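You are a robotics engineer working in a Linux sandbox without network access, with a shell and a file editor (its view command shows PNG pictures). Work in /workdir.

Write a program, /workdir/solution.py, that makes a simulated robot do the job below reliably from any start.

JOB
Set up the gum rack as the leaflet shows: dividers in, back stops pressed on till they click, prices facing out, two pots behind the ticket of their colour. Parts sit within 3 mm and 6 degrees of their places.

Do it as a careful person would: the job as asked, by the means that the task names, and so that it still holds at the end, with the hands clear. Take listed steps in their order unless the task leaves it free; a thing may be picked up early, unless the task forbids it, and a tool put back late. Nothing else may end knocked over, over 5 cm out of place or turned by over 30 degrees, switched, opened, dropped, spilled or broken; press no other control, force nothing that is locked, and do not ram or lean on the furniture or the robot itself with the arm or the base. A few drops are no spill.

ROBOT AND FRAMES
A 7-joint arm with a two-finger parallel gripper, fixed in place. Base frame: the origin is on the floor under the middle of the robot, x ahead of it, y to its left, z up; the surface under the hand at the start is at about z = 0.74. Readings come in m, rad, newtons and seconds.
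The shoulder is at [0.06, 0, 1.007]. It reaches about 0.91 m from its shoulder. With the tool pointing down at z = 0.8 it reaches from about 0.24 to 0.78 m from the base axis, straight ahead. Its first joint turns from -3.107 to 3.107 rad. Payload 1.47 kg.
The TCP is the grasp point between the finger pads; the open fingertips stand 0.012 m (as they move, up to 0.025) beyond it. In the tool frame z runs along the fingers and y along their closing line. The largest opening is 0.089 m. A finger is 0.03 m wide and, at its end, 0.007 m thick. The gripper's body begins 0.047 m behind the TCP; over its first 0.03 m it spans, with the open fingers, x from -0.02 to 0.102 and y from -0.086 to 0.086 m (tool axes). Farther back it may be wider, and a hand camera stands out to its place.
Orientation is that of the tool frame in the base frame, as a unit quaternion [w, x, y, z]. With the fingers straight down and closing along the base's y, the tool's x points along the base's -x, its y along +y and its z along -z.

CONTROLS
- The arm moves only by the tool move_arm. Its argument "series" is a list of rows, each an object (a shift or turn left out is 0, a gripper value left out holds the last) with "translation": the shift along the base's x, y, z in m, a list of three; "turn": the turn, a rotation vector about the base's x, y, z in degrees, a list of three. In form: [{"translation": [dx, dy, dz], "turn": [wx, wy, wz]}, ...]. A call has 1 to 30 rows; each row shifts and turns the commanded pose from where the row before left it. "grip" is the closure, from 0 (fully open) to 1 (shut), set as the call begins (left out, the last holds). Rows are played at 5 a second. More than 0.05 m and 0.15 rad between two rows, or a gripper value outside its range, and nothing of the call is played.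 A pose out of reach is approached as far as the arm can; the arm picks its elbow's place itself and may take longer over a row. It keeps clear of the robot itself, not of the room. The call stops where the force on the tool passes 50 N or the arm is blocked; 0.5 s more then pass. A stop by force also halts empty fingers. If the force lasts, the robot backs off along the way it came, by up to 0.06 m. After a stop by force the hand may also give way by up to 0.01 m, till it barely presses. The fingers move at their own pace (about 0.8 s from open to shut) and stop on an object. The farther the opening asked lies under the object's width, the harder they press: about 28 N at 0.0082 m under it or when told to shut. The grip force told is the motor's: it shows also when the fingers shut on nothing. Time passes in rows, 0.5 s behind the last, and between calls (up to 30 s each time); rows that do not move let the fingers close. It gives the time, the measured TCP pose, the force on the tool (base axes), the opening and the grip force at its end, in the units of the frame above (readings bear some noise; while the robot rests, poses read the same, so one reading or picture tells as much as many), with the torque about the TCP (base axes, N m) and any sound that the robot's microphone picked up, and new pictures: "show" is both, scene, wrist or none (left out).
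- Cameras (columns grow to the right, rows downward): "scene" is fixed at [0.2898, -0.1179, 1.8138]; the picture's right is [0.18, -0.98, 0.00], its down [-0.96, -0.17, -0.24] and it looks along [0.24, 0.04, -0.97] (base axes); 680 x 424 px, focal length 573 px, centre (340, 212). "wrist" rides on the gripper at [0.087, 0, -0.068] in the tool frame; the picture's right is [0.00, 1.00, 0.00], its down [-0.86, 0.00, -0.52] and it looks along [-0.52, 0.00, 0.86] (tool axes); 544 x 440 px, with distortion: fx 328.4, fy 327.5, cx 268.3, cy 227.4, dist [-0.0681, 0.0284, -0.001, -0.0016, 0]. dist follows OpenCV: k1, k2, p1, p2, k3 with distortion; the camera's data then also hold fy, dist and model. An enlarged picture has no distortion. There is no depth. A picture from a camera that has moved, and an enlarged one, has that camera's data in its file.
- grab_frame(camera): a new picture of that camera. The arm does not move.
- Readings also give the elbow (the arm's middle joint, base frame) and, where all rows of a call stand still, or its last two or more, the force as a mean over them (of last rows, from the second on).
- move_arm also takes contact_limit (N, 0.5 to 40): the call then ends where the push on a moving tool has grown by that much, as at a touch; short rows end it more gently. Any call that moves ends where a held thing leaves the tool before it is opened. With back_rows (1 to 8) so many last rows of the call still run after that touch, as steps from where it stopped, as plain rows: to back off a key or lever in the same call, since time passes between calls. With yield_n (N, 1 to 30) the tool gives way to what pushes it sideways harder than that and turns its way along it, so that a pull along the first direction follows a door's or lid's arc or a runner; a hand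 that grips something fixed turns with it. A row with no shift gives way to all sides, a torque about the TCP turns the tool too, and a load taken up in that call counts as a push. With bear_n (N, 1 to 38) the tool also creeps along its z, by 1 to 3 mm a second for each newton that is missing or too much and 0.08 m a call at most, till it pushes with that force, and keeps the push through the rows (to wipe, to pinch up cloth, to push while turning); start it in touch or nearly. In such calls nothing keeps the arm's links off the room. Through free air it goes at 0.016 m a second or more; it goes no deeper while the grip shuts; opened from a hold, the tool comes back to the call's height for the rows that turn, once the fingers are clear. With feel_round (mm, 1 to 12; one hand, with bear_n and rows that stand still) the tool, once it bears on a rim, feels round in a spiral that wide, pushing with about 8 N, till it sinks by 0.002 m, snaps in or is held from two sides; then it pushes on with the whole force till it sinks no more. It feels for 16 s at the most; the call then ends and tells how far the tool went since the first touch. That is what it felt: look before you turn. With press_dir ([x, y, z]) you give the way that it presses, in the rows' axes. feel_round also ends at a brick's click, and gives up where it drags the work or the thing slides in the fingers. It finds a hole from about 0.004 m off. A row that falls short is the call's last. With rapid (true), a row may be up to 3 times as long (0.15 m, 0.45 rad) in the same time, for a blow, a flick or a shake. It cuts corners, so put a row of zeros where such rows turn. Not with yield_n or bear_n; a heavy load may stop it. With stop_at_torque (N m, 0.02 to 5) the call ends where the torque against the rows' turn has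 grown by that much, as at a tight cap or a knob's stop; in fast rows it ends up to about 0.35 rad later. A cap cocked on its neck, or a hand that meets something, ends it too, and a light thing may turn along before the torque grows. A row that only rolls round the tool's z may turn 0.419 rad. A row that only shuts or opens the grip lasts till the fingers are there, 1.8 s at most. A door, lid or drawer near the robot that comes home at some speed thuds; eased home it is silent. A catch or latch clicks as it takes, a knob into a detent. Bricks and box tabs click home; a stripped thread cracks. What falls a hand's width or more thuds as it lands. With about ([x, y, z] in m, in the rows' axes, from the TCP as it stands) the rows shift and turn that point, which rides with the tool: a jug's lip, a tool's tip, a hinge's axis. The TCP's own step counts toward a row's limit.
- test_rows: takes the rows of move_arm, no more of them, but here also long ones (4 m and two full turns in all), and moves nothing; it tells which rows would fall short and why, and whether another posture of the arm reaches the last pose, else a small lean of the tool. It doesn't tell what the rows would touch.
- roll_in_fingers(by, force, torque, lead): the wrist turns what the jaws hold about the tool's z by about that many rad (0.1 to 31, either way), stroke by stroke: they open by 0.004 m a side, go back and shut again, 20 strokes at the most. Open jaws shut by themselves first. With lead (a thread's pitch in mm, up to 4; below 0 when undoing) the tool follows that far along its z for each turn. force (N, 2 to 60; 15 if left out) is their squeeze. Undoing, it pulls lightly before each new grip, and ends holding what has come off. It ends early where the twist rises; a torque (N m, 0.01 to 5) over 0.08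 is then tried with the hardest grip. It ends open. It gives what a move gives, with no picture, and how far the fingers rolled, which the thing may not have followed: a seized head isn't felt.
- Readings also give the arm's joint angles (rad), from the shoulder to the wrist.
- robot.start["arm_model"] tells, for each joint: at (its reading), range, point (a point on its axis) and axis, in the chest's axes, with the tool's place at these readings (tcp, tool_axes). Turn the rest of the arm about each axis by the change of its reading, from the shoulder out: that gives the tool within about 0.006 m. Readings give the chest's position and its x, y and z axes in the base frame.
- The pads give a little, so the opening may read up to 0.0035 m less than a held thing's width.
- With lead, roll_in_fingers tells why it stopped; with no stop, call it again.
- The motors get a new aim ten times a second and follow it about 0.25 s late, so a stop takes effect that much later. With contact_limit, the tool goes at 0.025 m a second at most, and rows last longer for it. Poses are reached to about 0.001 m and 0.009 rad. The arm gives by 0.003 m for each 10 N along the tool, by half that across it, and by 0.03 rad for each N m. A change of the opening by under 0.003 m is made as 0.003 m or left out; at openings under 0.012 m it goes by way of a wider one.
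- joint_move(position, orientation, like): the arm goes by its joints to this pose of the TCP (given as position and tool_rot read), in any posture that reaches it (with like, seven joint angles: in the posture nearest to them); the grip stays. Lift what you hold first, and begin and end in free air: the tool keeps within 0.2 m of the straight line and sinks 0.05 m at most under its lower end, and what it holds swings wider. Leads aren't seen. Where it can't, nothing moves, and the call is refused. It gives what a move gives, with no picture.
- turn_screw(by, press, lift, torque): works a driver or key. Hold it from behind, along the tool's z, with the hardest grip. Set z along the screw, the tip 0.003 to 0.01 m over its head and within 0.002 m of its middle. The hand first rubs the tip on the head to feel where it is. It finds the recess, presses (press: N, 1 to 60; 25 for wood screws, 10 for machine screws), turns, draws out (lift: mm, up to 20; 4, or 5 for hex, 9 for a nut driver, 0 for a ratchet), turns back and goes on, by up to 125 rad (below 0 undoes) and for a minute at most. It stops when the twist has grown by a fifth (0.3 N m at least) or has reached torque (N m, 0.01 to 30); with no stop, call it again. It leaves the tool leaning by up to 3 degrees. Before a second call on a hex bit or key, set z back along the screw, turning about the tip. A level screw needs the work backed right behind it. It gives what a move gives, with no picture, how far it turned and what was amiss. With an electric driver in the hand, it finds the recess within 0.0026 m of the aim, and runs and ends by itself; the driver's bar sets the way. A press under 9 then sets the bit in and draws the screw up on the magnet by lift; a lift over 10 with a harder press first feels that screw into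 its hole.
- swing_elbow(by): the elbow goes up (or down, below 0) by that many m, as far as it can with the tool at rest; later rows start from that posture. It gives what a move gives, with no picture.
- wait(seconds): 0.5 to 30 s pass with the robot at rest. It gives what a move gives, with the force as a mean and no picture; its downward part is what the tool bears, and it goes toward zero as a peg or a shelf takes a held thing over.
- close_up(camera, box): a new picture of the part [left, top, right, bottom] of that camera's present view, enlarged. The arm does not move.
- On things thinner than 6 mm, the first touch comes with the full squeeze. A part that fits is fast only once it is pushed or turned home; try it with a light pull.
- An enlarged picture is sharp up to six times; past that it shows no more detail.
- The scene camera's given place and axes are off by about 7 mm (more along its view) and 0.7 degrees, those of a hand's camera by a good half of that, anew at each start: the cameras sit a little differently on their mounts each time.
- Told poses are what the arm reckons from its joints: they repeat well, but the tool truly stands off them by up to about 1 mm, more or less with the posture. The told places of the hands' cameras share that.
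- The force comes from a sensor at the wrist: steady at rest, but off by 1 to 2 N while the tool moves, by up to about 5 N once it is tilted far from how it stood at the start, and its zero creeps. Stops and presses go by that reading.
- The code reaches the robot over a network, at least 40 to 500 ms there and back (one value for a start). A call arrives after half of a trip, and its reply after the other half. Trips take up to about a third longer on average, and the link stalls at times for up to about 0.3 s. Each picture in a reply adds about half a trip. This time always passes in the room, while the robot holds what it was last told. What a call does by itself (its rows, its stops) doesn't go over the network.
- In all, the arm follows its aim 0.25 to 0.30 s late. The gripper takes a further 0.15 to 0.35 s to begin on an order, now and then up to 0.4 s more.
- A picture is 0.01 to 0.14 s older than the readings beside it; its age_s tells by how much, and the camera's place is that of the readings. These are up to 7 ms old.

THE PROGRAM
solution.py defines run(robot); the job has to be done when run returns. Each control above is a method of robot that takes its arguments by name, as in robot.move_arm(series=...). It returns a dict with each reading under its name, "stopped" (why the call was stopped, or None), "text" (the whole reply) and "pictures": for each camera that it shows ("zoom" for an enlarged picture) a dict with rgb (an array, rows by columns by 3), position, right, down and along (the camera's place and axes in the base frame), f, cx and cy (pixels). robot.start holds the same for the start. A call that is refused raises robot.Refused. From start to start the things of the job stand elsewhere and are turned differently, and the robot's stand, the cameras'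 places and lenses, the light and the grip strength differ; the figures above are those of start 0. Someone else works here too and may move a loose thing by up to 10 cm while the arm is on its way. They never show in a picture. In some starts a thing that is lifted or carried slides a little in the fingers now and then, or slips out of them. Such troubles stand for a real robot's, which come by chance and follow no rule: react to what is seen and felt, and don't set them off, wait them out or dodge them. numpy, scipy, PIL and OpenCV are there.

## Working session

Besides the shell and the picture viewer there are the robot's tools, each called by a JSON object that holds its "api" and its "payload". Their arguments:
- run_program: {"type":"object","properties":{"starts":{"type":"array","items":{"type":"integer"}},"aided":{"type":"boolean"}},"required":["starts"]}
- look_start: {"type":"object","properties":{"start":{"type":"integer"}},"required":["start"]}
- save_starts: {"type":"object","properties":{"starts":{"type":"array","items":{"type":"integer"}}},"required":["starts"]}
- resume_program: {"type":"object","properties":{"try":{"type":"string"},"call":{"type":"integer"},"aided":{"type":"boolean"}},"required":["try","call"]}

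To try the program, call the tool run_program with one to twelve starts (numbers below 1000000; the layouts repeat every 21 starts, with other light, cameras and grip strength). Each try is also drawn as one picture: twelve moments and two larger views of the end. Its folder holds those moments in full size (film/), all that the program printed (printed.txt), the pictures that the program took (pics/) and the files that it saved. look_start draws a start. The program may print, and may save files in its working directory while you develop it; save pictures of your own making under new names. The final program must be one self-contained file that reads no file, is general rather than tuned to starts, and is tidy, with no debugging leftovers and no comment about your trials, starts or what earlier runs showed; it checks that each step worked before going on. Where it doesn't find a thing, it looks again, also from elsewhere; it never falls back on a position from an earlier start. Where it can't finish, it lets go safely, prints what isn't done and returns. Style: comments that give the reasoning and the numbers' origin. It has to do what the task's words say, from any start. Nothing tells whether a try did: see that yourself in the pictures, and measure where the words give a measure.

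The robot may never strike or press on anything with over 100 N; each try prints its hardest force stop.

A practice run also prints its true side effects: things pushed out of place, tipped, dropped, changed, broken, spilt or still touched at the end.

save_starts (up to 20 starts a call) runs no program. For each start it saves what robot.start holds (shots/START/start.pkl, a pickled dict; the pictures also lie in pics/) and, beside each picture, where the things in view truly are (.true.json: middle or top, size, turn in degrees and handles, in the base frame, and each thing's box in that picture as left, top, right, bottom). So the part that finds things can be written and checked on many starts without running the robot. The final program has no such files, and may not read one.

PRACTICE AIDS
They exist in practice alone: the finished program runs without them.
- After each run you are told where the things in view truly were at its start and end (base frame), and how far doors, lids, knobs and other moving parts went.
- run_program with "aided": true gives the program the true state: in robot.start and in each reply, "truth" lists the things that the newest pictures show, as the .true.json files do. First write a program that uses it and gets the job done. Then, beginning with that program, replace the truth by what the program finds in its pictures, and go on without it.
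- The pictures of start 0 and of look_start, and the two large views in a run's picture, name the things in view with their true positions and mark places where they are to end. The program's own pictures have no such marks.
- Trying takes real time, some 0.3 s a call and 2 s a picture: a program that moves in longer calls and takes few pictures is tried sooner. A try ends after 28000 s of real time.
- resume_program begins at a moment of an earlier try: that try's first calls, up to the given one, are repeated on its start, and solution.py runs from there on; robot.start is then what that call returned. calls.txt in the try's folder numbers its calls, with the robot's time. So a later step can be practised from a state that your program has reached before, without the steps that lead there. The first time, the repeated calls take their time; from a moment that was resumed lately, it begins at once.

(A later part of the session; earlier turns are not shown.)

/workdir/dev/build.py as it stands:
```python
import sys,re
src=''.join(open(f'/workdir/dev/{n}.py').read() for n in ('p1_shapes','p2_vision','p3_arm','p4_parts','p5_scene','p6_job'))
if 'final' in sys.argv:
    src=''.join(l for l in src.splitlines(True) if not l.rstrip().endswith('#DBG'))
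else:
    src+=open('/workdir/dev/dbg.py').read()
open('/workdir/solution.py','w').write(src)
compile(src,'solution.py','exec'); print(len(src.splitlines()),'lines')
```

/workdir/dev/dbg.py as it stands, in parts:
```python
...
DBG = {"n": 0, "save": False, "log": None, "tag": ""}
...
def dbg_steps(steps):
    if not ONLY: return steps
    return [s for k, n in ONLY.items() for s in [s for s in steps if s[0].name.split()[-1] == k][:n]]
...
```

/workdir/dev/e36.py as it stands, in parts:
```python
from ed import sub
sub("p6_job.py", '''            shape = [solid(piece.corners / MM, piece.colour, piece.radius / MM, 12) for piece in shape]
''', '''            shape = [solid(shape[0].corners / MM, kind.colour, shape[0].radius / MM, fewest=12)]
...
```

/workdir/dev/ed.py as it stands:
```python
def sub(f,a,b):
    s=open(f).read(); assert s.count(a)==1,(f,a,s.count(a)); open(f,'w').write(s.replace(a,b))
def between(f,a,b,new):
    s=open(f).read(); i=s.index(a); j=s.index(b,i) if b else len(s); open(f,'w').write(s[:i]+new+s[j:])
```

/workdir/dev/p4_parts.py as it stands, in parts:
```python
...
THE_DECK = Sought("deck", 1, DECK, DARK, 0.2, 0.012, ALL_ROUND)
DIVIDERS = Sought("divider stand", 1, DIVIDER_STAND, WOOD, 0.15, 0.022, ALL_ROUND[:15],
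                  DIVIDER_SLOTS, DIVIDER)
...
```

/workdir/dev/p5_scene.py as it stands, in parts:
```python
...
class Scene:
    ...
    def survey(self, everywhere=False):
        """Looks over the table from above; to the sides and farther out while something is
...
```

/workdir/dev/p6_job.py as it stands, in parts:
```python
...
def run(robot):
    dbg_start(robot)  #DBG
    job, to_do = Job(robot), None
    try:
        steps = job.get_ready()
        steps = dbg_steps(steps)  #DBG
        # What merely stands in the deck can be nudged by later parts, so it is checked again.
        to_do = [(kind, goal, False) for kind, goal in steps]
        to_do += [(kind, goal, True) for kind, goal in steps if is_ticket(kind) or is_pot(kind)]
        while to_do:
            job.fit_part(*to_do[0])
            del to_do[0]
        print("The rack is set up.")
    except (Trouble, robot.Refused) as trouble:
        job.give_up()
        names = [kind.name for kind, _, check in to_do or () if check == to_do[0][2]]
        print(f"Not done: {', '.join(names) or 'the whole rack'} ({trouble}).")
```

```bash
cd /workdir; grep -n "^      t 3[0-9][0-9]\.\|^[A-Za-z]" runs/034_start250/log.txt | awk -F: '$1>0' | grep -v "^[0-9]*:      t" | sed -n 18,45p | cut -c1-170; cat dev/p5_scene.py | sed -n 1,330p
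```

```text
442:DONE divider [-0.60 -0.11 -0.20 5.57 0.67 -0.52]
466:take divider <548.5 160.3 749.7|-0.0 0.3 179.1> grip <-0.0 -0.0 45.7|0.0 180.0 0.0> 4.00 0.00 lean 0.20
479:put deck <471.0 -39.7 751.2|0.0 0.0 -162.4> lean 0.12
505:CONFIRM divider [-0.73 0.36 -0.34 -0.36 -0.65 0.08] 1.00 True
507:DONE divider [-0.73 0.36 -0.34 -0.36 -0.65 0.08]
541:take divider <549.2 194.4 749.7|-0.0 -0.0 179.2> grip <-0.0 -0.0 45.7|0.0 180.0 0.0> 4.00 0.00 lean 0.02
557:put deck <452.2 19.6 751.1|0.0 -0.0 -162.4> lean 0.33
598:CONFIRM divider [0.39 0.09 -0.32 -0.96 1.51 2.25] 1.00 True
600:DONE divider [0.39 0.09 -0.32 -0.96 1.51 2.25]
631:take back stop <407.6 369.9 739.2|-0.0 0.0 -109.0> grip <-0.0 -18.0 61.8|0.0 180.0 0.0> 5.00 0.00 lean 0.03
644:put deck <450.8 -143.3 750.9|0.0 0.0 107.6> lean 0.22
676:DONE back stop [0.00 0.00 0.00 -0.00 0.00 -0.00]
699:take back stop <486.6 372.3 738.9|-0.0 0.0 -72.0> grip <-0.0 -18.0 61.8|0.0 180.0 0.0> 5.00 0.00 lean 0.02
714:put deck <432.1 -84.0 750.8|-0.0 0.0 107.4> lean 0.09
748:DONE back stop [-0.00 -0.00 0.00 0.00 0.00 0.00]
765:take back stop <783.6 352.6 739.7|0.0 0.0 -108.0> grip <16.8 -18.0 62.5|-0.0 -155.0 -0.0> 5.00 0.00 lean 25.02
771:TROUBLE the back stop is not where it was
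1079:survey deck 1.37 <481.7 -69.5 739.9|0.0 -0.0 107.4>
1080:survey divider stand 1.78 <549.7 142.7 739.6|0.0 -0.0 -0.8> 1.19 <154.3 -453.8 739.9|0.0 -0.0 90.0> 1.02 <155.1 456.2 739.9|-0.0 -0.0 90.1>
1081:survey ticket stand 1.86 <603.4 279.4 739.2|-0.0 0.0 98.3> 1.27 <571.0 113.5 739.9|-0.0 -0.0 89.3> 1.18 <186.5 -476.1 739.9|0.0 -0.0 -0.0> 1.15 <571.9 174.7 740.0|0.
1082:survey back stop 1.75 <873.9 369.7 739.7|0.0 -0.0 -100.8>
1083:survey mint pot 1.66 <689.0 -456.4 739.5|-0.0 -0.0 0.0> 1.63 <500.2 -241.9 739.5|-0.0 0.0 -0.0>
1084:survey peach pot 1.73 <692.9 -307.0 739.5|-0.0 -0.0 -0.0> 1.69 <581.3 -495.3 739.6|-0.0 -0.0 -0.0>
1085:survey blueberry pot 1.74 <462.0 -359.6 739.5|0.0 0.0 0.0> 1.64 <604.8 -380.6 739.6|0.0 -0.0 -0.0>
1102:DRAG back stop <846.0 357.1 830.3|-154.7 -33.5 -64.1> [-10.00 17.32 0.00]
1114:HUNT back stop None [881.85 384.81]
1116:HUNT back stop 0.28 [870.43 380.18]
1281:HUNT back stop 0.84 [882.97 386.33]


# ---------------------------------------------------------------- the scene

class Scene:
    """What is known to stand on the table, and the looking that keeps it up to date."""

    def __init__(self, arm):
        self.arm = arm
        self.spots = {sought: [] for sought in ALL_SOUGHT}      # where things were last seen
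        # The parts in the deck and in the stands, as (shape, pose in the holder's frame).
        self.inside = {sought: [(sought.part, slot) for slot in sought.slots]
                       for sought in ALL_SOUGHT}

    def frame(self, holder):
        return np.eye(4) if holder is None else self.spots[holder][0]

    def seat(self, goal):
        return self.frame(goal.holder) @ goal.seat

    def pose_of(self, goal):
        return self.seat(goal) @ goal.rest

    def filling(self, holder):
        return [piece for shape, place in self.inside[holder] for piece in moved(shape, place)]

    def in_deck(self, sought):
        """The poses of those of the sought things that have been put in."""
        return [self.frame(THE_DECK) @ place
                for shape, place in self.inside[THE_DECK] if shape is sought.shape]

    def things(self):
        """(shape, pose) of everything known."""
        return [(shape, spot @ place) for sought, spots in self.spots.items() for spot in spots
                for shape, place in [(sought.shape, np.eye(4))] + self.inside[sought]]

    def pieces(self):
        return [piece for shape, place in self.things() for piece in bodies(moved(shape, place))]

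    def forget(self, kind, part):
        """Strikes a part that is being worked on from the things that stand about."""
        def is_other(shape, place):
            return shape is not kind.shape or apart(place, part) > 0.015 or tilt_of(part) > 0.3

        for sought, spots in self.spots.items():
            spots[:] = [spot for spot in spots if is_other(sought.shape, spot)]
            self.inside[sought] = [(shape, place) for shape, place in self.inside[sought]
                                   if not spots or is_other(shape, spots[0] @ place)]

    # ---- things that stand upright

    def search(self, view, sought, near=None):
        """(score, pose) of what may be the sought thing in a view, best first."""
        plan = Plan(view, self.arm.level, None if near is None else near[:2, 3],
                    0.5 if near is None else 0.16 + sought.size)
        filling = self.filling(sought)
        for piece in filling:       # a slot may be empty, and white sides are grey in the shade
            if sought.slots or piece.colour == WHITE:
                piece.colour = OTHER
        shape, found = sought.shape + filling, []
        guesses = plan.find(shape, sought.colour, sought.size, sought.height, sought.turns)
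        for score, guess in guesses + ([] if near is None else [plan.slide(shape, near, 4 * MM)]):
            # Wood and orange also show on the floor, so the table has to lie round it.
            ring = np.c_[np.cos(ALL_ROUND), np.sin(ALL_ROUND), 0 * ALL_ROUND]
            around = view.labels_at(guess[:3, 3] + ring * (0.02 + 0.7 * sought.size))
            if ((around == TABLE).sum() < 0.2 * (around != UNSEEN).sum() or
                    any(apart(place, guess) < 0.015 for place in self.in_deck(sought))):
                continue
            place, agreement = self.refine([view], sought, guess, 4 * MM)
            log("  cand", sought.name, place, score, agreement)  #DBG
            # A fallen stop or pot shares up to 0.6 of an upright one's outline, so ask more.
            if agreement > (0.4 if sought.count == 1 else 0.67):
                found.append((score + agreement, place))
        return distinct(found, 0.6 * sought.size)

    def refine(self, views, sought, guess, slack):
        """Lays a thing that stands on the table on the edges in the views."""
        guess = flat(*guess[:2, 3], self.arm.level, yaw_of(guess))
        shape, covers = sought.shape, self.filling(sought)
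        if any(part in POTS.values() for part, _ in self.inside[sought]):
            shape, covers = shape + covers, []      # pots hide most of the deck, so they count
        spread = (0.01, 0.01, 0.7 * MM, 0.002, 0.002, 0.1 if len(sought.turns) > 1 else FIXED)
        return measure(views, shape, guess, spread, slack, moved(covers, guess))

    def survey(self, everywhere=False):
        """Looks over the table from above; to the sides and farther out while something is
        missing."""
        arm, views = self.arm, []
        found = {sought: [] for sought in ALL_SOUGHT}
        left = {sought: sought.count - len(self.in_deck(sought)) for sought in ALL_SOUGHT}
        side = 1 if arm.azimuth(arm.tool[:3, 3]) > 0 else -1
        for azimuth, farther in zip(np.array([40, 0, -40, -80, 80, 45, 15, -15, -45]) * side * DEG,
                                    [0] * 5 + [0.1] * 4):
            if len(views) >= 3 and not everywhere and all(
                    sum(score > 1.3 for score, _ in found[each]) >= left[each] for each in found):
                break
            views.append(arm.go_and_look(arm.outlook(azimuth, farther)))
            for sought in ALL_SOUGHT:
                found[sought] = distinct(found[sought] + self.search(views[-1], sought),
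                                         0.6 * sought.size)
        for sought in ALL_SOUGHT:
            if found[sought] or sought.count > 1:
                self.spots[sought] = [place for _, place in found[sought][:left[sought]]]
            log("survey", sought.name, *[x for item in found[sought] for x in item])  #DBG
        return views

    def visit(self, sought):
        """Goes to look at where such a thing was last seen, and surveys the table again if
        it is gone: (view, its pose now)."""
        for sweep in range(3):
            spots = self.spots[sought]
            for spot in sorted(spots, key=lambda spot: norm(spot[:2, 3])):
                view = self.arm.view(apply(spot, (0, 0, sought.height)))
                found = [place for score, place in self.search(view, sought, spot) if score > 1.1]
                others = [other for other in spots if other is not spot]
                if found:
                    place = min(found, key=lambda place: apart(place, spot))
                    log("  visit", sought.name, "MOVED" * int(apart(place, spot) > 0.015), apart(place, spot) / MM)  #DBG
                    spots[:] = [place] + [other for other in others if apart(other, place) > 0.03]
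                    return view, place
                log("  visit", sought.name, "GONE")  #DBG
                if sought.count > 1:
                    spots[:] = others
            if sweep < 2:
                self.survey(everywhere=sweep > 0)
        raise Trouble(f"no {sought.name} is to be seen")

    def see(self, holder, views, least=0.5):
        """Measures the deck or a stand anew. False if it is not where it was."""
        place, agreement = self.refine(views, holder, self.frame(holder), 3 * MM)
        log("  deck", place, agreement)  #DBG
        if agreement > least:
            self.spots[holder] = [place]
        return agreement > least

    def take_stock(self, stand):
        """Goes to see which part is in which slot of a stand."""
        view, place = self.visit(stand)
        kinds = [A_DIVIDER] if stand is DIVIDERS else A_TICKET.values()
        self.inside[stand] = []
        for slot, kind in itertools.product(stand.slots, kinds):
            part, agreement = measure([view], kind.shape, place @ slot,
                                      (MM, MM, FIXED, 0.04, FIXED, 0.01), 3 * MM,
                                      moved(stand.shape, place))
            log("  slot", kind.name, part, agreement, shows_colour(view, kind, part))  #DBG
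            if agreement > 0.5 and shows_colour(view, kind, part):
                self.inside[stand].append((kind.shape, inv(place) @ part))

    def locate(self, kind):
        """Where a part of this kind waits for its turn."""
        if not is_flat(kind):
            return Goal(None, self.visit(kind.source)[1], np.eye(4))
        for _ in range(3):
            self.take_stock(kind.source)
            goals = [Goal(kind.source, place, np.eye(4))
                     for shape, place in self.inside[kind.source] if shape is kind.shape]
            if goals:
                return min(goals, key=lambda goal: norm(self.pose_of(goal)[:2, 3]))
        raise Trouble(f"no {kind.name} is in its stand")

    def confirm(self, kind, goal):
        """Looks, from two sides if need be, whether a part is at a place: its pose, or None.
        A ticket is always seen from both, since a back in the shade can pass for a label."""
        views = []
        for side in (-1, 1):
            x, y, _ = self.pose_of(goal)[:3, :3].T
            sides = [side * y] if is_ticket(kind) else [y, -y] if side < 0 else [x, -x]
            middle = apply(self.pose_of(goal), middle_of(kind.shape))
            views.append(self.arm.view(middle, 0.26, sides))
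            if goal.holder and not self.see(goal.holder, views[-1:]):
                views = [self.visit(goal.holder)[0]]
            if is_ticket(kind) and side < 0:
                continue
            # One view cannot tell a higher part from a nearer one, so the height is taken as
            # known. In a slot, so is the place of the foot; there the part can only lean.
            spread, leans = (2 * MM, 2 * MM, 0.4 * MM, 0.005, 0.01, 0.02), [0]
            if is_flat(kind) and goal.holder:
                spread, leans = (MM, 0.3 * MM, 0.4 * MM, 0.05, 0.01, 0.02), [0, -3, 3]
            covers = self.pieces()
            fits = [measure(views, kind.shape, self.pose_of(goal) @ tipped(x=lean), spread, 4 * MM,
                            covers, self.seat(goal), printed=is_ticket(kind)) for lean in leans]
            part, agreement = max(fits, key=lambda item: item[1])
            log("CONFIRM", kind.name, untwist(inv(self.pose_of(goal)) @ part) * 1e3, agreement, any(shows_colour(view, kind, part) for view in views))  #DBG
            if agreement > 0.6 and any(shows_colour(view, kind, part) for view in views):
                return right_way_round(views, kind, part, covers) if is_ticket(kind) else part
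        return None

    # ---- parts that have fallen

    def hunt(self, kind, near=None):
        """The pose of a part that may lie anyhow: near a point, or else anywhere."""
        arm = self.arm
        alike = {ORANGE} if kind is A_STOP else {kind.colour, OTHER, *FLAVOURS}
        known = [piece for piece in self.pieces() if piece.colour in alike]
        known += moved(LEAFLET, arm.leaflet)
        start = arm.tool[:3, 3] if near is None else near
        azimuths = sorted(np.arange(-80, 81, 32) * DEG, key=lambda a: abs(a - arm.azimuth(start)))
        tried = []
        for azimuth in [None] * (near is not None) + azimuths:
            view = (arm.view((*near[:2], arm.level), 0.34) if azimuth is None
                    else arm.go_and_look(arm.outlook(azimuth)))
            plan = Plan(view, arm.level + 0.015, ignoring=known)
            patches = plan.patches(kind.colour, 28 * MM if is_ticket(kind) else 6 * MM)
            log("HUNT", kind.name, azimuth, *[patch * 1e3 for patch in patches])  #DBG
            for patch in sorted(patches, key=lambda patch: norm(patch - start[:2]))[:3]:
                if norm(patch - arm.shoulder[:2]) < 0.93 and sum(
                        norm(patch - other) < 0.03 for other in tried) < 2:
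                    tried.append(patch)
                    part = self.size_up(kind, np.r_[patch, plan.level], known)
                    if part is not None:
                        return part
        raise Trouble(f"no {kind.name} is to be found")

    def size_up(self, kind, centre, known):
        """The pose of a part near `centre`, from three sides; None if it is something else."""
        arm, views = self.arm, []
        for angle in arm.azimuth(centre) + np.array([0, 120, -120]) * DEG:
            with contextlib.suppress(Trouble):
                views.append(arm.view(centre, 0.27, [(np.cos(angle), np.sin(angle), 0)]))
        dbg_stray(self, kind, centre, known, views)  #DBG
        if len(views) < 2:
            return None
        if apart(pose(centre), self.frame(THE_DECK)) < 0.12:    # it may have shifted the deck
            self.see(THE_DECK, views)
        return self.make_out(kind, centre, known, views)

    def make_out(self, kind, centre, known, views):
        level, middle, covers = self.arm.level, middle_of(kind.shape), self.pieces()
        plans = [Plan(view, level, centre[:2], 0.2, ignoring=known) for view in views]
        for plan in plans if is_ticket(kind) else ():
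            plan.patches(kind.colour, 28 * MM)      # fills in the label

        def fitted(guess, spread, slack):
            return measure(views, kind.shape, guess, spread, slack, covers,
                           pose(apply(guess, middle)), printed=is_ticket(kind))

        fits = []
        for score, part in attitudes(plans, kind.shape, centre):
            for slack in (6 * MM, 2 * MM):
                part, agreement = fitted(part, (5 * MM,) * 3 + (0.1,) * 3, slack)
            log("  attitude", part, score, agreement, heights(kind.shape, part)[0] / MM)  #DBG
            if heights(kind.shape, part)[0] > level - 3 * MM:
                fits.append((agreement + 0.5 * score, agreement, part))
            if len(fits) >= 10 and max(agreement for _, agreement, _ in fits) > 0.8:
                break
        _, agreement, part = max(fits, key=lambda item: item[0], default=(0, 0, None))
        if agreement < 0.55:
            return None
        # Most likely it rests on one of its faces, and on the table.
        level_part, level_agreement = fitted(settled(kind.shape, part),
                                             (MM, MM, MM, FIXED, FIXED, 0.02), 2 * MM)
        log("  settled", level_part, level_agreement, agreement, heights(kind.shape, level_part)[0] / MM)  #DBG
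        if level_agreement > max(agreement - 0.2, 0.55):
            above = heights(kind.shape, level_part)[0] - level
            part = raised(level_part, -above * (above < 3 * MM))
        return right_way_round(views, kind, part, covers) if is_ticket(kind) else part

    def bare_spots(self, near, radius):
        """A few bare places on the table, in easy reach and close to the point `near`."""
        arm, spots = self.arm, []
        for swing in np.array([0, 30, -30, 60, -60]) * DEG:
            azimuth = np.clip(arm.azimuth(near) + swing, -1.4, 1.4)
            plan = Plan(arm.go_and_look(arm.outlook(azimuth)), arm.level, cell=4 * MM)
            bare = cv2.morphologyEx((plan.labels == TABLE).astype(np.uint8), cv2.MORPH_CLOSE,
                                    np.ones((2, 2)))
            room = cv2.distanceTransform(bare, cv2.DIST_L2, 3) * plan.cell
            rows, columns = np.nonzero(room > radius)
            places = plan.corner + np.c_[columns, rows] * plan.cell
            places = places[np.abs(norm(places - arm.shoulder[:2], axis=1) - 0.485) < 0.135]
            spots = distinct(spots + [(-norm(place - near[:2]), flat(*place, arm.level))
                                      for place in places[::3]], 0.07)
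            if len(spots) >= 3:
                break
        return [place for _, place in spots[:5]]

    # ---- getting ready

    def read_leaflet(self, views):
        """Places the leaflet, and returns the lanes' flavours as it shows them."""
        arm = self.arm
        for azimuth in np.array([20, -20, 60, -60, 0]) * DEG:
            arm.leaflet, length = find_leaflet(views, arm.level)
            orders = [read_lanes(view, arm.leaflet) for view in views if length > 0.3]
            log("leaflet", arm.leaflet, length, orders)  #DBG
            if any(orders):
                return next(filter(None, orders))
            views = views + [arm.go_and_look(arm.outlook(azimuth))]
        raise Trouble("the leaflet cannot be read")

    def see_fingers(self):
        """Finds the camera's true place on the hand from the shut fingers, and returns the
        view. It may be 10 mm off its told place, so the fit starts from all over that range."""
        arm = self.arm
        azimuth = arm.azimuth(arm.tool[:3, 3])
        round_tips = np.vstack([grid([15], (-9, 9), (12, 22)), grid([15], (-4, 4), [26])])
        arm.grip(0)
        others = sorted(np.arange(-70, 71, 20) * DEG, key=lambda other: abs(other - azimuth))
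        for turn in [azimuth] + others:
            arm.travel(arm.outlook(turn))
            view = arm.look(3, apply(arm.tool, (0.015, 0, 0.012)))
            fits = []
            for shift in grid(range(-12, 13, 4), range(-12, 13, 4), [0]):
                start = arm.mount @ pose(shift)
                tips = Sight(view, SHUT_FINGERS, lambda x, start=start: inv(start @ pose(x)))
                x = fit([tips], [3 * MM] * 3, 2.5 * MM)
                fits.append((tips.agreement(x) - norm(x + shift), start @ pose(x)))
            agreement, mount = max(fits, key=lambda item: item[0])
            view.camera, view.blanked = view.tool @ mount, view.labels
            behind = view.labels_at(apply(view.tool, round_tips))
            log("fingers", agreement, behind, untwist(inv(arm.mount) @ mount) * 1e3)  #DBG
            if agreement > 0.9 and DARK not in behind:      # black on black would mislead
                arm.mount = mount
                arm.grip(FULL_OPENING)
                return view
        raise Trouble("the fingers cannot be made out in the hand camera")

    def calibrate(self, fingers):
        """Finds the camera's true aim, and the table's height, from the deck seen from three
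        sides together with the view of the fingers. False if these do not agree."""
        arm = self.arm
        deck, mount = self.visit(THE_DECK)[1], arm.mount
        middle = deck[:3, 3]
        # Unknown: the mount, the deck, and how far the tool stands off each told pose.
        spread = [2 * MM] * 3 + [0.007] * 3 + [0.01] * 3 + [0.001, 0.001, 0.05] + [0.3 * MM] * 9
        sights = [Sight(fingers, SHUT_FINGERS, lambda x: inv(mount @ twist(x[:6])))]
        for turn, lean, distance in ((0, 10, 0.3), (-110, 0, 0.25), (110, 0, 0.25)):
            ahead = pose(-apply(mount, (0, 0, distance)))
            options = [(abs(other - turn) * DEG,
                        hand(middle, arm.azimuth(middle) + other * DEG, lean * DEG) @ ahead)
                       for other in range(turn - 60, turn + 61, 10)]
```

```bash
cd /workdir/dev; cat >> dbg.py <<'EOF'
SKIP = 6
def dbg_skip(job, steps):
    if not SKIP: return steps
    scene = job.scene
    for kind, goal in steps[:SKIP]:
        scene.inside[THE_DECK].append((kind.shape, goal.seat @ goal.rest))
    scene.inside[DIVIDERS] = []
    scene.survey()
    return steps[SKIP:SKIP + 1]
EOF
python3 - <<'EOF'
from ed import sub
sub('p6_job.py', "        steps = dbg_steps(steps)  #DBG\n", "        steps = dbg_skip(job, dbg_steps(steps))  #DBG\n")
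EOF
python3 build.py; grep -n "^      t 3[0-3][0-9]\.\|TROUBLE\|visit\|take back" ../runs/034_start250/log.txt | sed -n '/783.6 352.6/,$p' | head -12 | cut -c1-120
```

```text
2517 lines
765:take back stop <783.6 352.6 739.7|0.0 0.0 -108.0> grip <16.8 -18.0 62.5|-0.0 -155.0 -0.0> 5.00 0.00 lean 25.02
766:      t 324.50 [509.40 218.90 1098.50] w 18.80 F [0.10 0.00 -0.60] j [0.44 -0.35 0.01 2.25 0.01 0.64 -0.00]  
767:      t 327.20 [755.20 325.10 874.20] w 18.80 F [-0.40 0.00 -0.20] j [0.34 1.02 0.02 0.86 0.39 1.01 -1.07]  
768:      t 329.40 [754.90 323.70 842.70] w 18.80 F [-0.40 0.00 0.00] j [0.34 1.05 0.03 0.91 0.39 0.95 -1.10]  
771:TROUBLE the back stop is not where it was
772:      t 332.80 [442.70 321.20 1099.90] w 18.80 F [-0.80 -0.10 -0.20] j [0.59 -0.35 0.10 2.25 0.07 0.65 -0.05]  
905:      t 338.80 [560.20 0.10 1099.20] w 18.80 F [0.00 0.00 -0.50] j [0.17 -0.35 -0.15 2.25 -0.10 0.64 0.07]  
1099:  visit back stop  0.53
1294:TROUBLE no back stop is to be found
1358:TROUBLE there is no way to move the back stop
1417:TROUBLE there is no way to move the back stop
1569:TROUBLE there is no way to move the back stop
```

{"api": "resume_program", "payload": {"try": "034_start250", "call": 224, "aided": false}}

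```text
start 250: the program crashed; ended at 344 s after 0 calls; force stops 0; side effects: none; picture: runs/036_start250/film.png
truly, at the start (base frame, m): lane deck middle [0.482, -0.068, 0.752], turned 107.0 degrees; lane divider middle [0.549, 0.194, 0.772], turned -91.0 degrees; lane divider middle [0.549, 0.16, 0.772], turned -91.0 degrees; lane divider middle [0.548, 0.126, 0.772], turned -91.0 degrees; lane divider middle [0.548, 0.092, 0.772], turned -91.0 degrees; mint price ticket middle [0.603, 0.279, 0.774], turned -82.0 degrees; mint gum pot middle [0.689, -0.456, 0.78], turned -176.0 degrees; mint gum pot middle [0.5, -0.241, 0.78], turned -9.0 degrees; peach price ticket middle [0.651, 0.286, 0.774], turned -82.0 degrees; peach gum pot middle [0.692, -0.306, 0.78], turned 17.0 degrees; peach gum pot middle [0.581, -0.495, 0.78], turned -81.0 degrees; blueberry price ticket middle [0.556, 0.273, 0.774], turned -82.0 degrees; blueberry gum pot middle [0.605, -0.38, 0.78], turned 50.0 degrees; blueberry gum pot middle [0.462, -0.359, 0.78], turned 32.0 degrees; back stop middle [0.408, 0.37, 0.771], turned -109.0 degrees; back stop middle [0.783, 0.353, 0.771], turned -108.0 degrees
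truly, at the end (base frame, m): lane deck middle [0.482, -0.068, 0.752], turned 107.0 degrees; lane divider middle [0.451, 0.02, 0.773], turned -73.0 degrees; lane divider middle [0.471, -0.039, 0.773], turned -73.0 degrees; lane divider middle [0.489, -0.098, 0.773], turned -73.0 degrees; lane divider middle [0.508, -0.158, 0.773], turned -73.0 degrees; mint price ticket middle [0.603, 0.279, 0.774], turned -82.0 degrees; mint gum pot middle [0.689, -0.456, 0.78], turned -176.0 degrees; mint gum pot middle [0.5, -0.241, 0.78], turned -9.0 degrees; peach price ticket middle [0.651, 0.286, 0.774], turned -82.0 degrees; peach gum pot middle [0.692, -0.306, 0.78], turned 17.0 degrees; peach gum pot middle [0.581, -0.495, 0.78], turned -81.0 degrees; blueberry price ticket middle [0.556, 0.273, 0.774], turned -82.0 degrees; blueberry gum pot middle [0.605, -0.38, 0.78], turned 50.0 degrees; blueberry gum pot middle [0.462, -0.359, 0.78], turned 32.0 degrees; back stop middle [0.45, -0.143, 0.782], turned 106.0 degrees; back stop middle [0.873, 0.37, 0.771], turned -101.0 degrees
Traceback (most recent call last):
  File "solution.py", line 2371, in run
    job, to_do = Job(robot), None
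                 ~~~^^^^^^^
  File "solution.py", line 1917, in __init__
    self.arm = Arm(robot)
               ~~~^^^^^^^
  File "solution.py", line 779, in __init__
    picture = robot.start["pictures"]["wrist"]
              ~~~~~~~~~~~~~~~~~~~~~~~^^^^^^^^^
KeyError: 'wrist'
```

{"api": "resume_program", "payload": {"try": "034_start250", "call": 223, "aided": false}}

```text
start 250: the program ran to its end; ended at 465 s after 64 calls; force stops 0; side effects: none; picture: runs/037_start250/film.png
truly, at the start (base frame, m): lane deck middle [0.482, -0.068, 0.752], turned 107.0 degrees; lane divider middle [0.549, 0.194, 0.772], turned -91.0 degrees; lane divider middle [0.549, 0.16, 0.772], turned -91.0 degrees; lane divider middle [0.548, 0.126, 0.772], turned -91.0 degrees; lane divider middle [0.548, 0.092, 0.772], turned -91.0 degrees; mint price ticket middle [0.603, 0.279, 0.774], turned -82.0 degrees; mint gum pot middle [0.689, -0.456, 0.78], turned -176.0 degrees; mint gum pot middle [0.5, -0.241, 0.78], turned -9.0 degrees; peach price ticket middle [0.651, 0.286, 0.774], turned -82.0 degrees; peach gum pot middle [0.692, -0.306, 0.78], turned 17.0 degrees; peach gum pot middle [0.581, -0.495, 0.78], turned -81.0 degrees; blueberry price ticket middle [0.556, 0.273, 0.774], turned -82.0 degrees; blueberry gum pot middle [0.605, -0.38, 0.78], turned 50.0 degrees; blueberry gum pot middle [0.462, -0.359, 0.78], turned 32.0 degrees; back stop middle [0.408, 0.37, 0.771], turned -109.0 degrees; back stop middle [0.783, 0.353, 0.771], turned -108.0 degrees
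truly, at the end (base frame, m): lane deck middle [0.482, -0.068, 0.752], turned 107.0 degrees; lane divider middle [0.451, 0.02, 0.773], turned -73.0 degrees; lane divider middle [0.471, -0.039, 0.773], turned -73.0 degrees; lane divider middle [0.489, -0.098, 0.773], turned -73.0 degrees; lane divider middle [0.508, -0.158, 0.773], turned -73.0 degrees; mint price ticket middle [0.603, 0.279, 0.774], turned -82.0 degrees; mint gum pot middle [0.689, -0.456, 0.78], turned -176.0 degrees; mint gum pot middle [0.5, -0.241, 0.78], turned -9.0 degrees; peach price ticket middle [0.651, 0.286, 0.774], turned -82.0 degrees; peach gum pot middle [0.692, -0.306, 0.78], turned 17.0 degrees; peach gum pot middle [0.581, -0.495, 0.78], turned -81.0 degrees; blueberry price ticket middle [0.556, 0.273, 0.774], turned -82.0 degrees; blueberry gum pot middle [0.605, -0.38, 0.78], turned 50.0 degrees; blueberry gum pot middle [0.462, -0.359, 0.78], turned 32.0 degrees; back stop middle [0.45, -0.143, 0.782], turned 106.0 degrees; back stop middle [0.873, 0.37, 0.771], turned -101.0 degrees
Not done: the whole rack (the camera cannot be calibrated on the deck).
```

```bash
cd /workdir/dev; sed -n 330,380p p5_scene.py; grep -n "calib" ../runs/037_start250/log.txt ../runs/034_start250/log.txt| cut -c1-220; grep -n "def steps_for" -A28 p4_parts.py
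```

```text
                       for other in range(turn - 60, turn + 61, 10)]
            _, tool = easiest(options, arm.strain)
            if tool is None:
                return False
            view = arm.go_and_look(tool, 1.2, middle)

            def place(x, first=9 + 3 * len(sights), tool=view.tool):
                camera = pose(x[first:first + 3]) @ tool @ mount @ twist(x[:6])
                return inv(camera) @ deck @ twist(x[6:12])

            sights.append(Sight(view, DECK, place, moved(view.in_hand, inv(deck) @ view.tool)))
        for slack in (5 * MM, 10 * MM, 15 * MM):
            x = fit(sights, spread, slack)
            log("calibrated", x[:6] * 1e3, np.array([s.agreement(x) for s in sights]), deck @ twist(x[6:12]))  #DBG
            dbg_fit(sights, x, 0)  #DBG
            if min(sight.agreement(x) for sight in sights) > 0.7:
                arm.mount, self.spots[THE_DECK] = mount @ twist(x[:6]), [deck @ twist(x[6:12])]
                arm.level = self.frame(THE_DECK)[2, 3]
                return True
        return False
../runs/037_start250/log.txt:613:calibrated [-0.12 0.04 -2.08 1.96 1.74 4.36] [1.00 0.69 0.72 0.62] <482.1 -68.2 739.6|-0.0 -0.1 107.7>
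../runs/037_start250/log.txt:615:calibrated [-0.11 0.04 -2.09 1.90 1.72 4.59] [1.00 0.69 0.73 0.62] <482.1 -68.2 739.6|-0.0 -0.1 107.7>
../runs/037_start250/log.txt:617:calibrated [-0.12 0.05 -2.07 2.02 1.72 4.34] [1.00 0.69 0.73 0.62] <482.1 -68.2 739.6|-0.0 -0.1 107.7>
../runs/037_start250/log.txt:634:calibrated [-0.09 -0.01 -2.39 1.74 1.70 5.74] [1.00 0.69 0.72 0.65] <482.0 -68.2 739.8|0.0 -0.1 107.6>
../runs/037_start250/log.txt:636:calibrated [-0.08 -0.01 -2.38 1.72 1.66 5.89] [1.00 0.69 0.71 0.64] <481.9 -68.2 739.8|0.0 -0.1 107.6>
../runs/037_start250/log.txt:638:calibrated [-0.09 -0.01 -2.38 1.75 1.69 5.59] [1.00 0.69 0.71 0.64] <482.0 -68.2 739.8|0.0 -0.1 107.6>
../runs/037_start250/log.txt:661:calibrated [0.03 0.03 -2.24 1.89 0.72 6.18] [1.00 0.69 0.71 0.67] <482.0 -68.3 739.6|0.0 -0.0 107.6>
../runs/037_start250/log.txt:663:calibrated [0.04 0.03 -2.23 1.92 0.69 6.32] [1.00 0.70 0.71 0.66] <482.0 -68.3 739.6|0.0 -0.0 107.6>
../runs/037_start250/log.txt:665:calibrated [0.04 0.04 -2.21 1.96 0.70 6.16] [1.00 0.70 0.71 0.66] <482.0 -68.3 739.6|0.0 -0.0 107.6>
../runs/034_start250/log.txt:285:calibrated [-0.08 0.02 -2.62 2.06 1.80 7.74] [1.00 0.93 0.93 0.93] <482.4 -68.7 739.9|-0.1 0.0 107.4>
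205:def steps_for(lanes):
206-    """(kind, goal) in the leaflet's order; `lanes` are the flavours from the left."""
207-    def step(kind, x, y, yaw=0):
208-        seat = flat(x * MM, y * MM, SEAT * MM, yaw * DEG)
209-        return kind, Goal(THE_DECK, seat, np.eye(4), kind.fit)
210-
211-    pairs = list(zip(LANES, lanes))
212-    # Pots are turned so that the fingers open across the lane, where there is room.
213-    return ([step(A_DIVIDER, x, 2.5, 90) for x in NOTCHES]
214-            + [step(A_STOP, x, 53) for x in LANES]
215-            + [step(A_TICKET[colour], x, -87.5) for x, colour in pairs]
216-            + [step(A_POT[colour], x, y, 90) for y in (6, -45.8) for x, colour in pairs])
217-
218-
219-def grid(xs, ys, zs):
220-    return np.array(list(itertools.product(xs, ys, zs))) * MM
221-
222-
223-def shows_colour(view, kind, part):
224-    """Whether the part's colour shows on its top, which is never in the shade. A ticket's top
225-    is only some 4 pixels wide and blurs at its rims, so it is sought that far to either side."""
226-    points = apply(part, edge_points(kind.shape, MM))
227-    top = points[points[:, 2] > points[:, 2].max() - 3 * MM]
228-    shifts = np.outer(range(-4, 5) if is_ticket(kind) else [0], MM * part[:3, 1])
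229-    labels = view.labels_at((top + top.mean(axis=0)) / 2 + shifts[:, None])
230-    return (labels == kind.colour).any(axis=0).sum() > 0.6 * (labels != UNSEEN).all(axis=0).sum()
231-
232-
233-def right_way_round(views, kind, ticket, covers):
```

```bash
cd /workdir; sed -i 's/for sight in sights) > 0.7:/for sight in sights) > 0.55:/' solution.py; grep -n "for sight in sights) > 0" solution.py
```

```text
1632:            if min(sight.agreement(x) for sight in sights) > 0.55:
```

{"api": "resume_program", "payload": {"try": "034_start250", "call": 223, "aided": false}}

```text
start 250: the program ran to its end; ended at 673 s after 159 calls; force stops 0; side effects: none; picture: runs/038_start250/film.png
truly, at the start (base frame, m): lane deck middle [0.482, -0.068, 0.752], turned 107.0 degrees; lane divider middle [0.549, 0.194, 0.772], turned -91.0 degrees; lane divider middle [0.549, 0.16, 0.772], turned -91.0 degrees; lane divider middle [0.548, 0.126, 0.772], turned -91.0 degrees; lane divider middle [0.548, 0.092, 0.772], turned -91.0 degrees; mint price ticket middle [0.603, 0.279, 0.774], turned -82.0 degrees; mint gum pot middle [0.689, -0.456, 0.78], turned -176.0 degrees; mint gum pot middle [0.5, -0.241, 0.78], turned -9.0 degrees; peach price ticket middle [0.651, 0.286, 0.774], turned -82.0 degrees; peach gum pot middle [0.692, -0.306, 0.78], turned 17.0 degrees; peach gum pot middle [0.581, -0.495, 0.78], turned -81.0 degrees; blueberry price ticket middle [0.556, 0.273, 0.774], turned -82.0 degrees; blueberry gum pot middle [0.605, -0.38, 0.78], turned 50.0 degrees; blueberry gum pot middle [0.462, -0.359, 0.78], turned 32.0 degrees; back stop middle [0.408, 0.37, 0.771], turned -109.0 degrees; back stop middle [0.783, 0.353, 0.771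], turned -108.0 degrees
truly, at the end (base frame, m): lane deck middle [0.482, -0.068, 0.752], turned 107.0 degrees; lane divider middle [0.451, 0.02, 0.773], turned -73.0 degrees; lane divider middle [0.471, -0.039, 0.773], turned -73.0 degrees; lane divider middle [0.489, -0.098, 0.773], turned -73.0 degrees; lane divider middle [0.508, -0.157, 0.773], turned -73.0 degrees; mint price ticket middle [0.603, 0.279, 0.774], turned -82.0 degrees; mint gum pot middle [0.689, -0.456, 0.78], turned -176.0 degrees; mint gum pot middle [0.5, -0.241, 0.78], turned -9.0 degrees; peach price ticket middle [0.651, 0.286, 0.774], turned -82.0 degrees; peach gum pot middle [0.692, -0.306, 0.78], turned 17.0 degrees; peach gum pot middle [0.581, -0.495, 0.78], turned -81.0 degrees; blueberry price ticket middle [0.556, 0.273, 0.774], turned -82.0 degrees; blueberry gum pot middle [0.605, -0.38, 0.78], turned 50.0 degrees; blueberry gum pot middle [0.462, -0.359, 0.78], turned 32.0 degrees; back stop middle [0.45, -0.143, 0.782], turned 106.0 degrees; back stop middle [0.413, -0.025, 0.782], turned 107.0 degrees
The rack is set up.
```

```bash
cd /workdir; grep -v "^      t\|^   fit\|  cand" runs/038_start250/log.txt | sed -n '/^survey back stop/,$p' | grep -v "^survey\|  held\|  line\|  deck\|attitude" | cut -c1-170 | tail -50; ls runs/038_start250/*.jpg | grep shot
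```

```text
leaflet <759.1 -117.7 740.0|-0.0 -0.0 -90.9> 0.42 [None, [6, 7, 8], [6, 7, 8], None, None, None, None, [6, 7, 8], [6, 7, 8]]
  situp [0.37 -0.03 -0.52 2.11 -0.02 1.06 0.02] [-0.16 -0.03 0.00 2.11 -0.00 1.06 0.00] 0.00 False
  visit deck  3.27
calibrated [0.01 -0.01 -2.02 1.47 0.98 6.35] [1.00 0.70 0.74 0.66] <481.8 -68.2 739.7|-0.0 -0.0 107.6>
  situp [0.12 -0.40 0.51 2.24 0.35 0.68 -0.26] [0.70 -0.35 0.00 2.25 -0.00 0.64 -0.00] 0.00 False
  visit back stop  1.75
  by rest inf 9612 None
DRAG-HAUL back stop <838.8 365.3 796.8|-154.9 -34.5 -62.6> [-18.11 -8.49 0.00]
  pinched 5.20
  SHOT haul 1 []
  situp [-0.12 -0.40 -0.52 2.24 -0.34 0.68 0.24] [-0.70 -0.35 0.00 2.25 -0.00 0.64 -0.00] 0.00 False
  situp [0.17 0.94 0.50 0.94 -0.52 0.83 0.22] [0.42 0.87 0.00 0.99 -0.00 0.76 0.00] 0.00 False
  visit back stop  2.12
  by rest inf 9612 None
DRAG-HAUL back stop <823.2 358.1 797.9|-159.0 -35.5 -54.8> [-36.21 -16.99 0.00]
  pinched 5.50
  SHOT haul 2 []
  situp [-0.31 -0.37 -0.34 2.25 -0.23 0.66 0.17] [-0.70 -0.35 0.00 2.25 -0.00 0.64 -0.00] 0.00 False
  situp [-0.01 0.59 0.48 1.67 -0.69 0.29 0.48] [0.42 0.53 0.00 1.72 -0.01 0.20 0.01] 0.00 False
  visit back stop  1.58
  by rest 2.27 9612 0
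take back stop <823.5 339.4 739.4|0.0 -0.0 -152.6> grip <6.9 -18.0 64.9|-0.0 -150.0 -0.0> 5.00 0.00 lean 30.00
  hover <823.5 339.1 739.3|0.0 -0.0 -153.3> [0.09 0.22 -0.13 -0.01 -0.14 -12.25] 0.85
  at grasp [0.24 0.06 -0.61 0.85 -3.47 -1.62] [0.42 1.25 0.03 0.74 -0.02 0.63 -0.03]
  gripped 4.90
  lifted 4.90 None [-0.60 -0.40 -0.50]
put None <545.9 373.8 739.7|0.0 0.0 120.0> lean 29.75
  situp [1.20 0.82 -0.59 1.20 -0.08 1.34 1.81] [0.84 0.75 0.00 1.18 -0.50 1.41 2.01] 13.02 False
  situp [1.20 0.81 -0.60 1.18 -0.09 1.36 1.80] [0.84 0.74 0.00 1.15 -0.50 1.44 2.00] 0.00 False
  down -0.00 stopped in row 6: the force on the tool changed by as much as was asked; the commanded pose now lies on the row's line, as far along as the tool got [1.26 -1
  SHOT rest 3 []
  situp [0.40 0.59 0.36 1.36 -0.21 1.23 0.38] [0.65 0.56 0.00 1.37 -0.00 1.22 0.26] 0.00 False
CONFIRM back stop [0.62 0.77 -0.29 0.69 -0.70 9.71] 0.97 True
take back stop <545.0 374.0 739.4|0.1 0.0 120.6> grip <0.0 -18.0 61.8|180.0 0.0 0.0> 5.00 0.00 lean 0.06
  situp [0.42 0.66 0.32 1.43 -0.22 1.09 -1.33] [0.65 0.64 0.00 1.43 0.00 1.07 -1.45] 4.12 False
  hover <545.6 373.9 739.2|0.0 -0.1 120.5> [-0.41 -0.53 -0.15 -1.18 0.00 -0.19] 1.00
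  at grasp [0.02 0.60 0.18 1.35 -2.37 0.62] [0.62 0.73 0.04 1.48 -0.04 0.93 -1.43]
  gripped 4.90
  lifted 4.90 None [-0.50 -0.20 -0.20]
put deck <412.8 -25.8 750.5|-0.0 0.0 107.6> lean 0.01
  situp [0.24 -0.26 -0.29 2.49 -0.10 0.91 -1.86] [-0.06 -0.25 0.00 2.49 -0.00 0.90 -1.93] 0.28 False
  down 1.23 stopped in row 4: the force on the tool changed by as much as was asked; the commanded pose now lies on the row's line, as far along as the tool got [0.24 -0.
  pressed 0.65 12 
  pressed -0.43 20 snap
DONE back stop [0.00 0.00 0.00 0.00 0.00 0.00]
runs/038_start250/shot001.jpg
runs/038_start250/shot002.jpg
runs/038_start250/shot003.jpg
```

View /workdir/runs/038_start250/film.png

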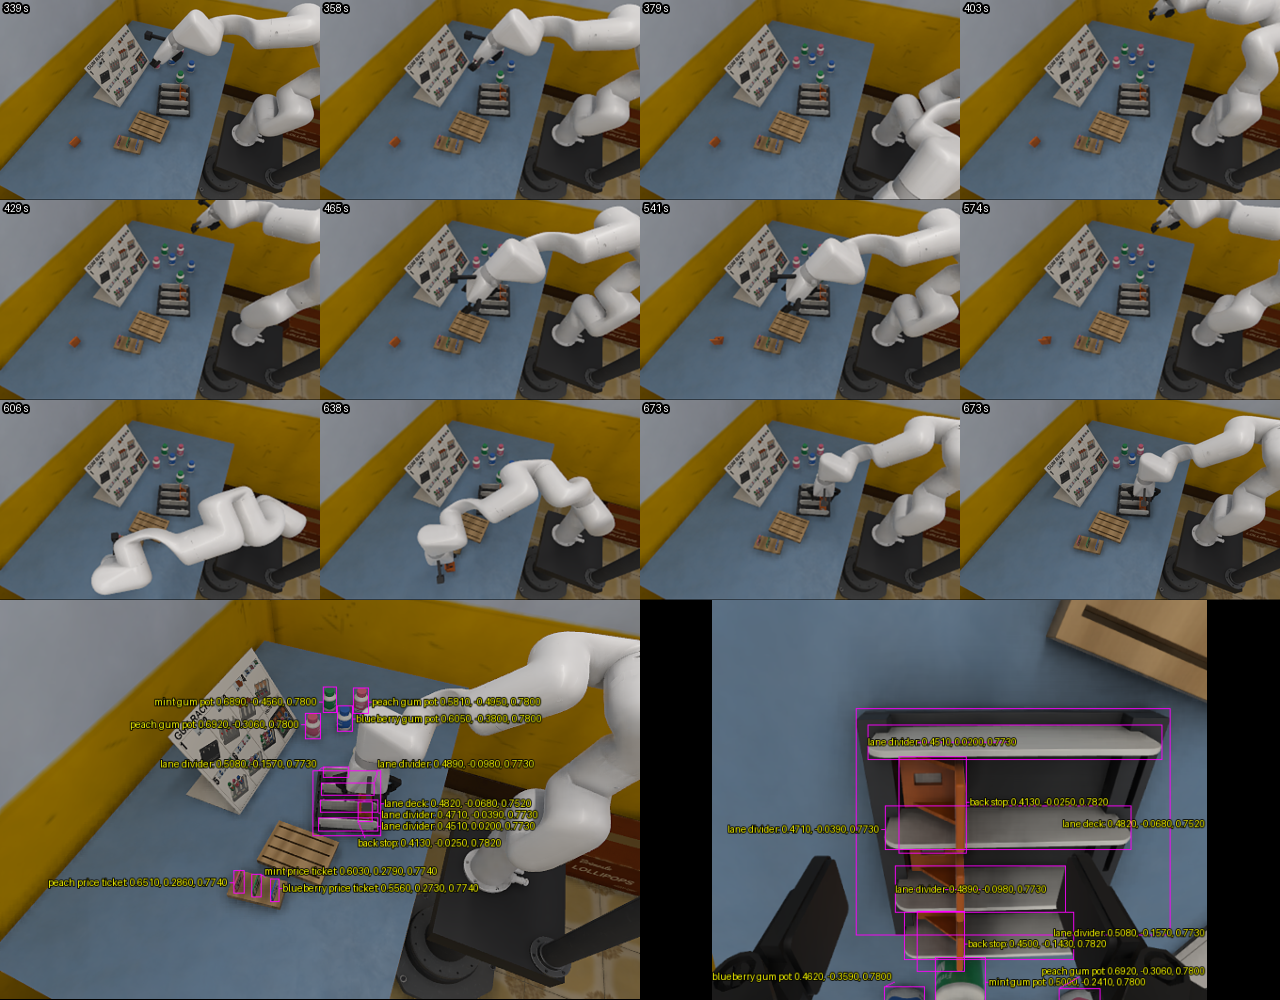

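```bash
cd /workdir/dev; sed -i 's/^SKIP = 6/SKIP = 0/' dbg.py; python3 build.py final; cd ..; python3 -m py_compile solution.py && echo compiled; awk 'length>100 {print FILENAME": "FNR": "length}' solution.py; grep -nE "log\(|dbg_|FAKE|#DBG|truth|SKIP" solution.py; grep -n "for sight in sights) > 0" solution.py; wc -l solution.py; python3 -m pyflakes solution.py 2>&1 | head
```

```text
2325 lines
compiled
solution.py: 1845: 101
1610:            if min(sight.agreement(x) for sight in sights) > 0.7:
2325 solution.py
python3.13: No module named pyflakes
```

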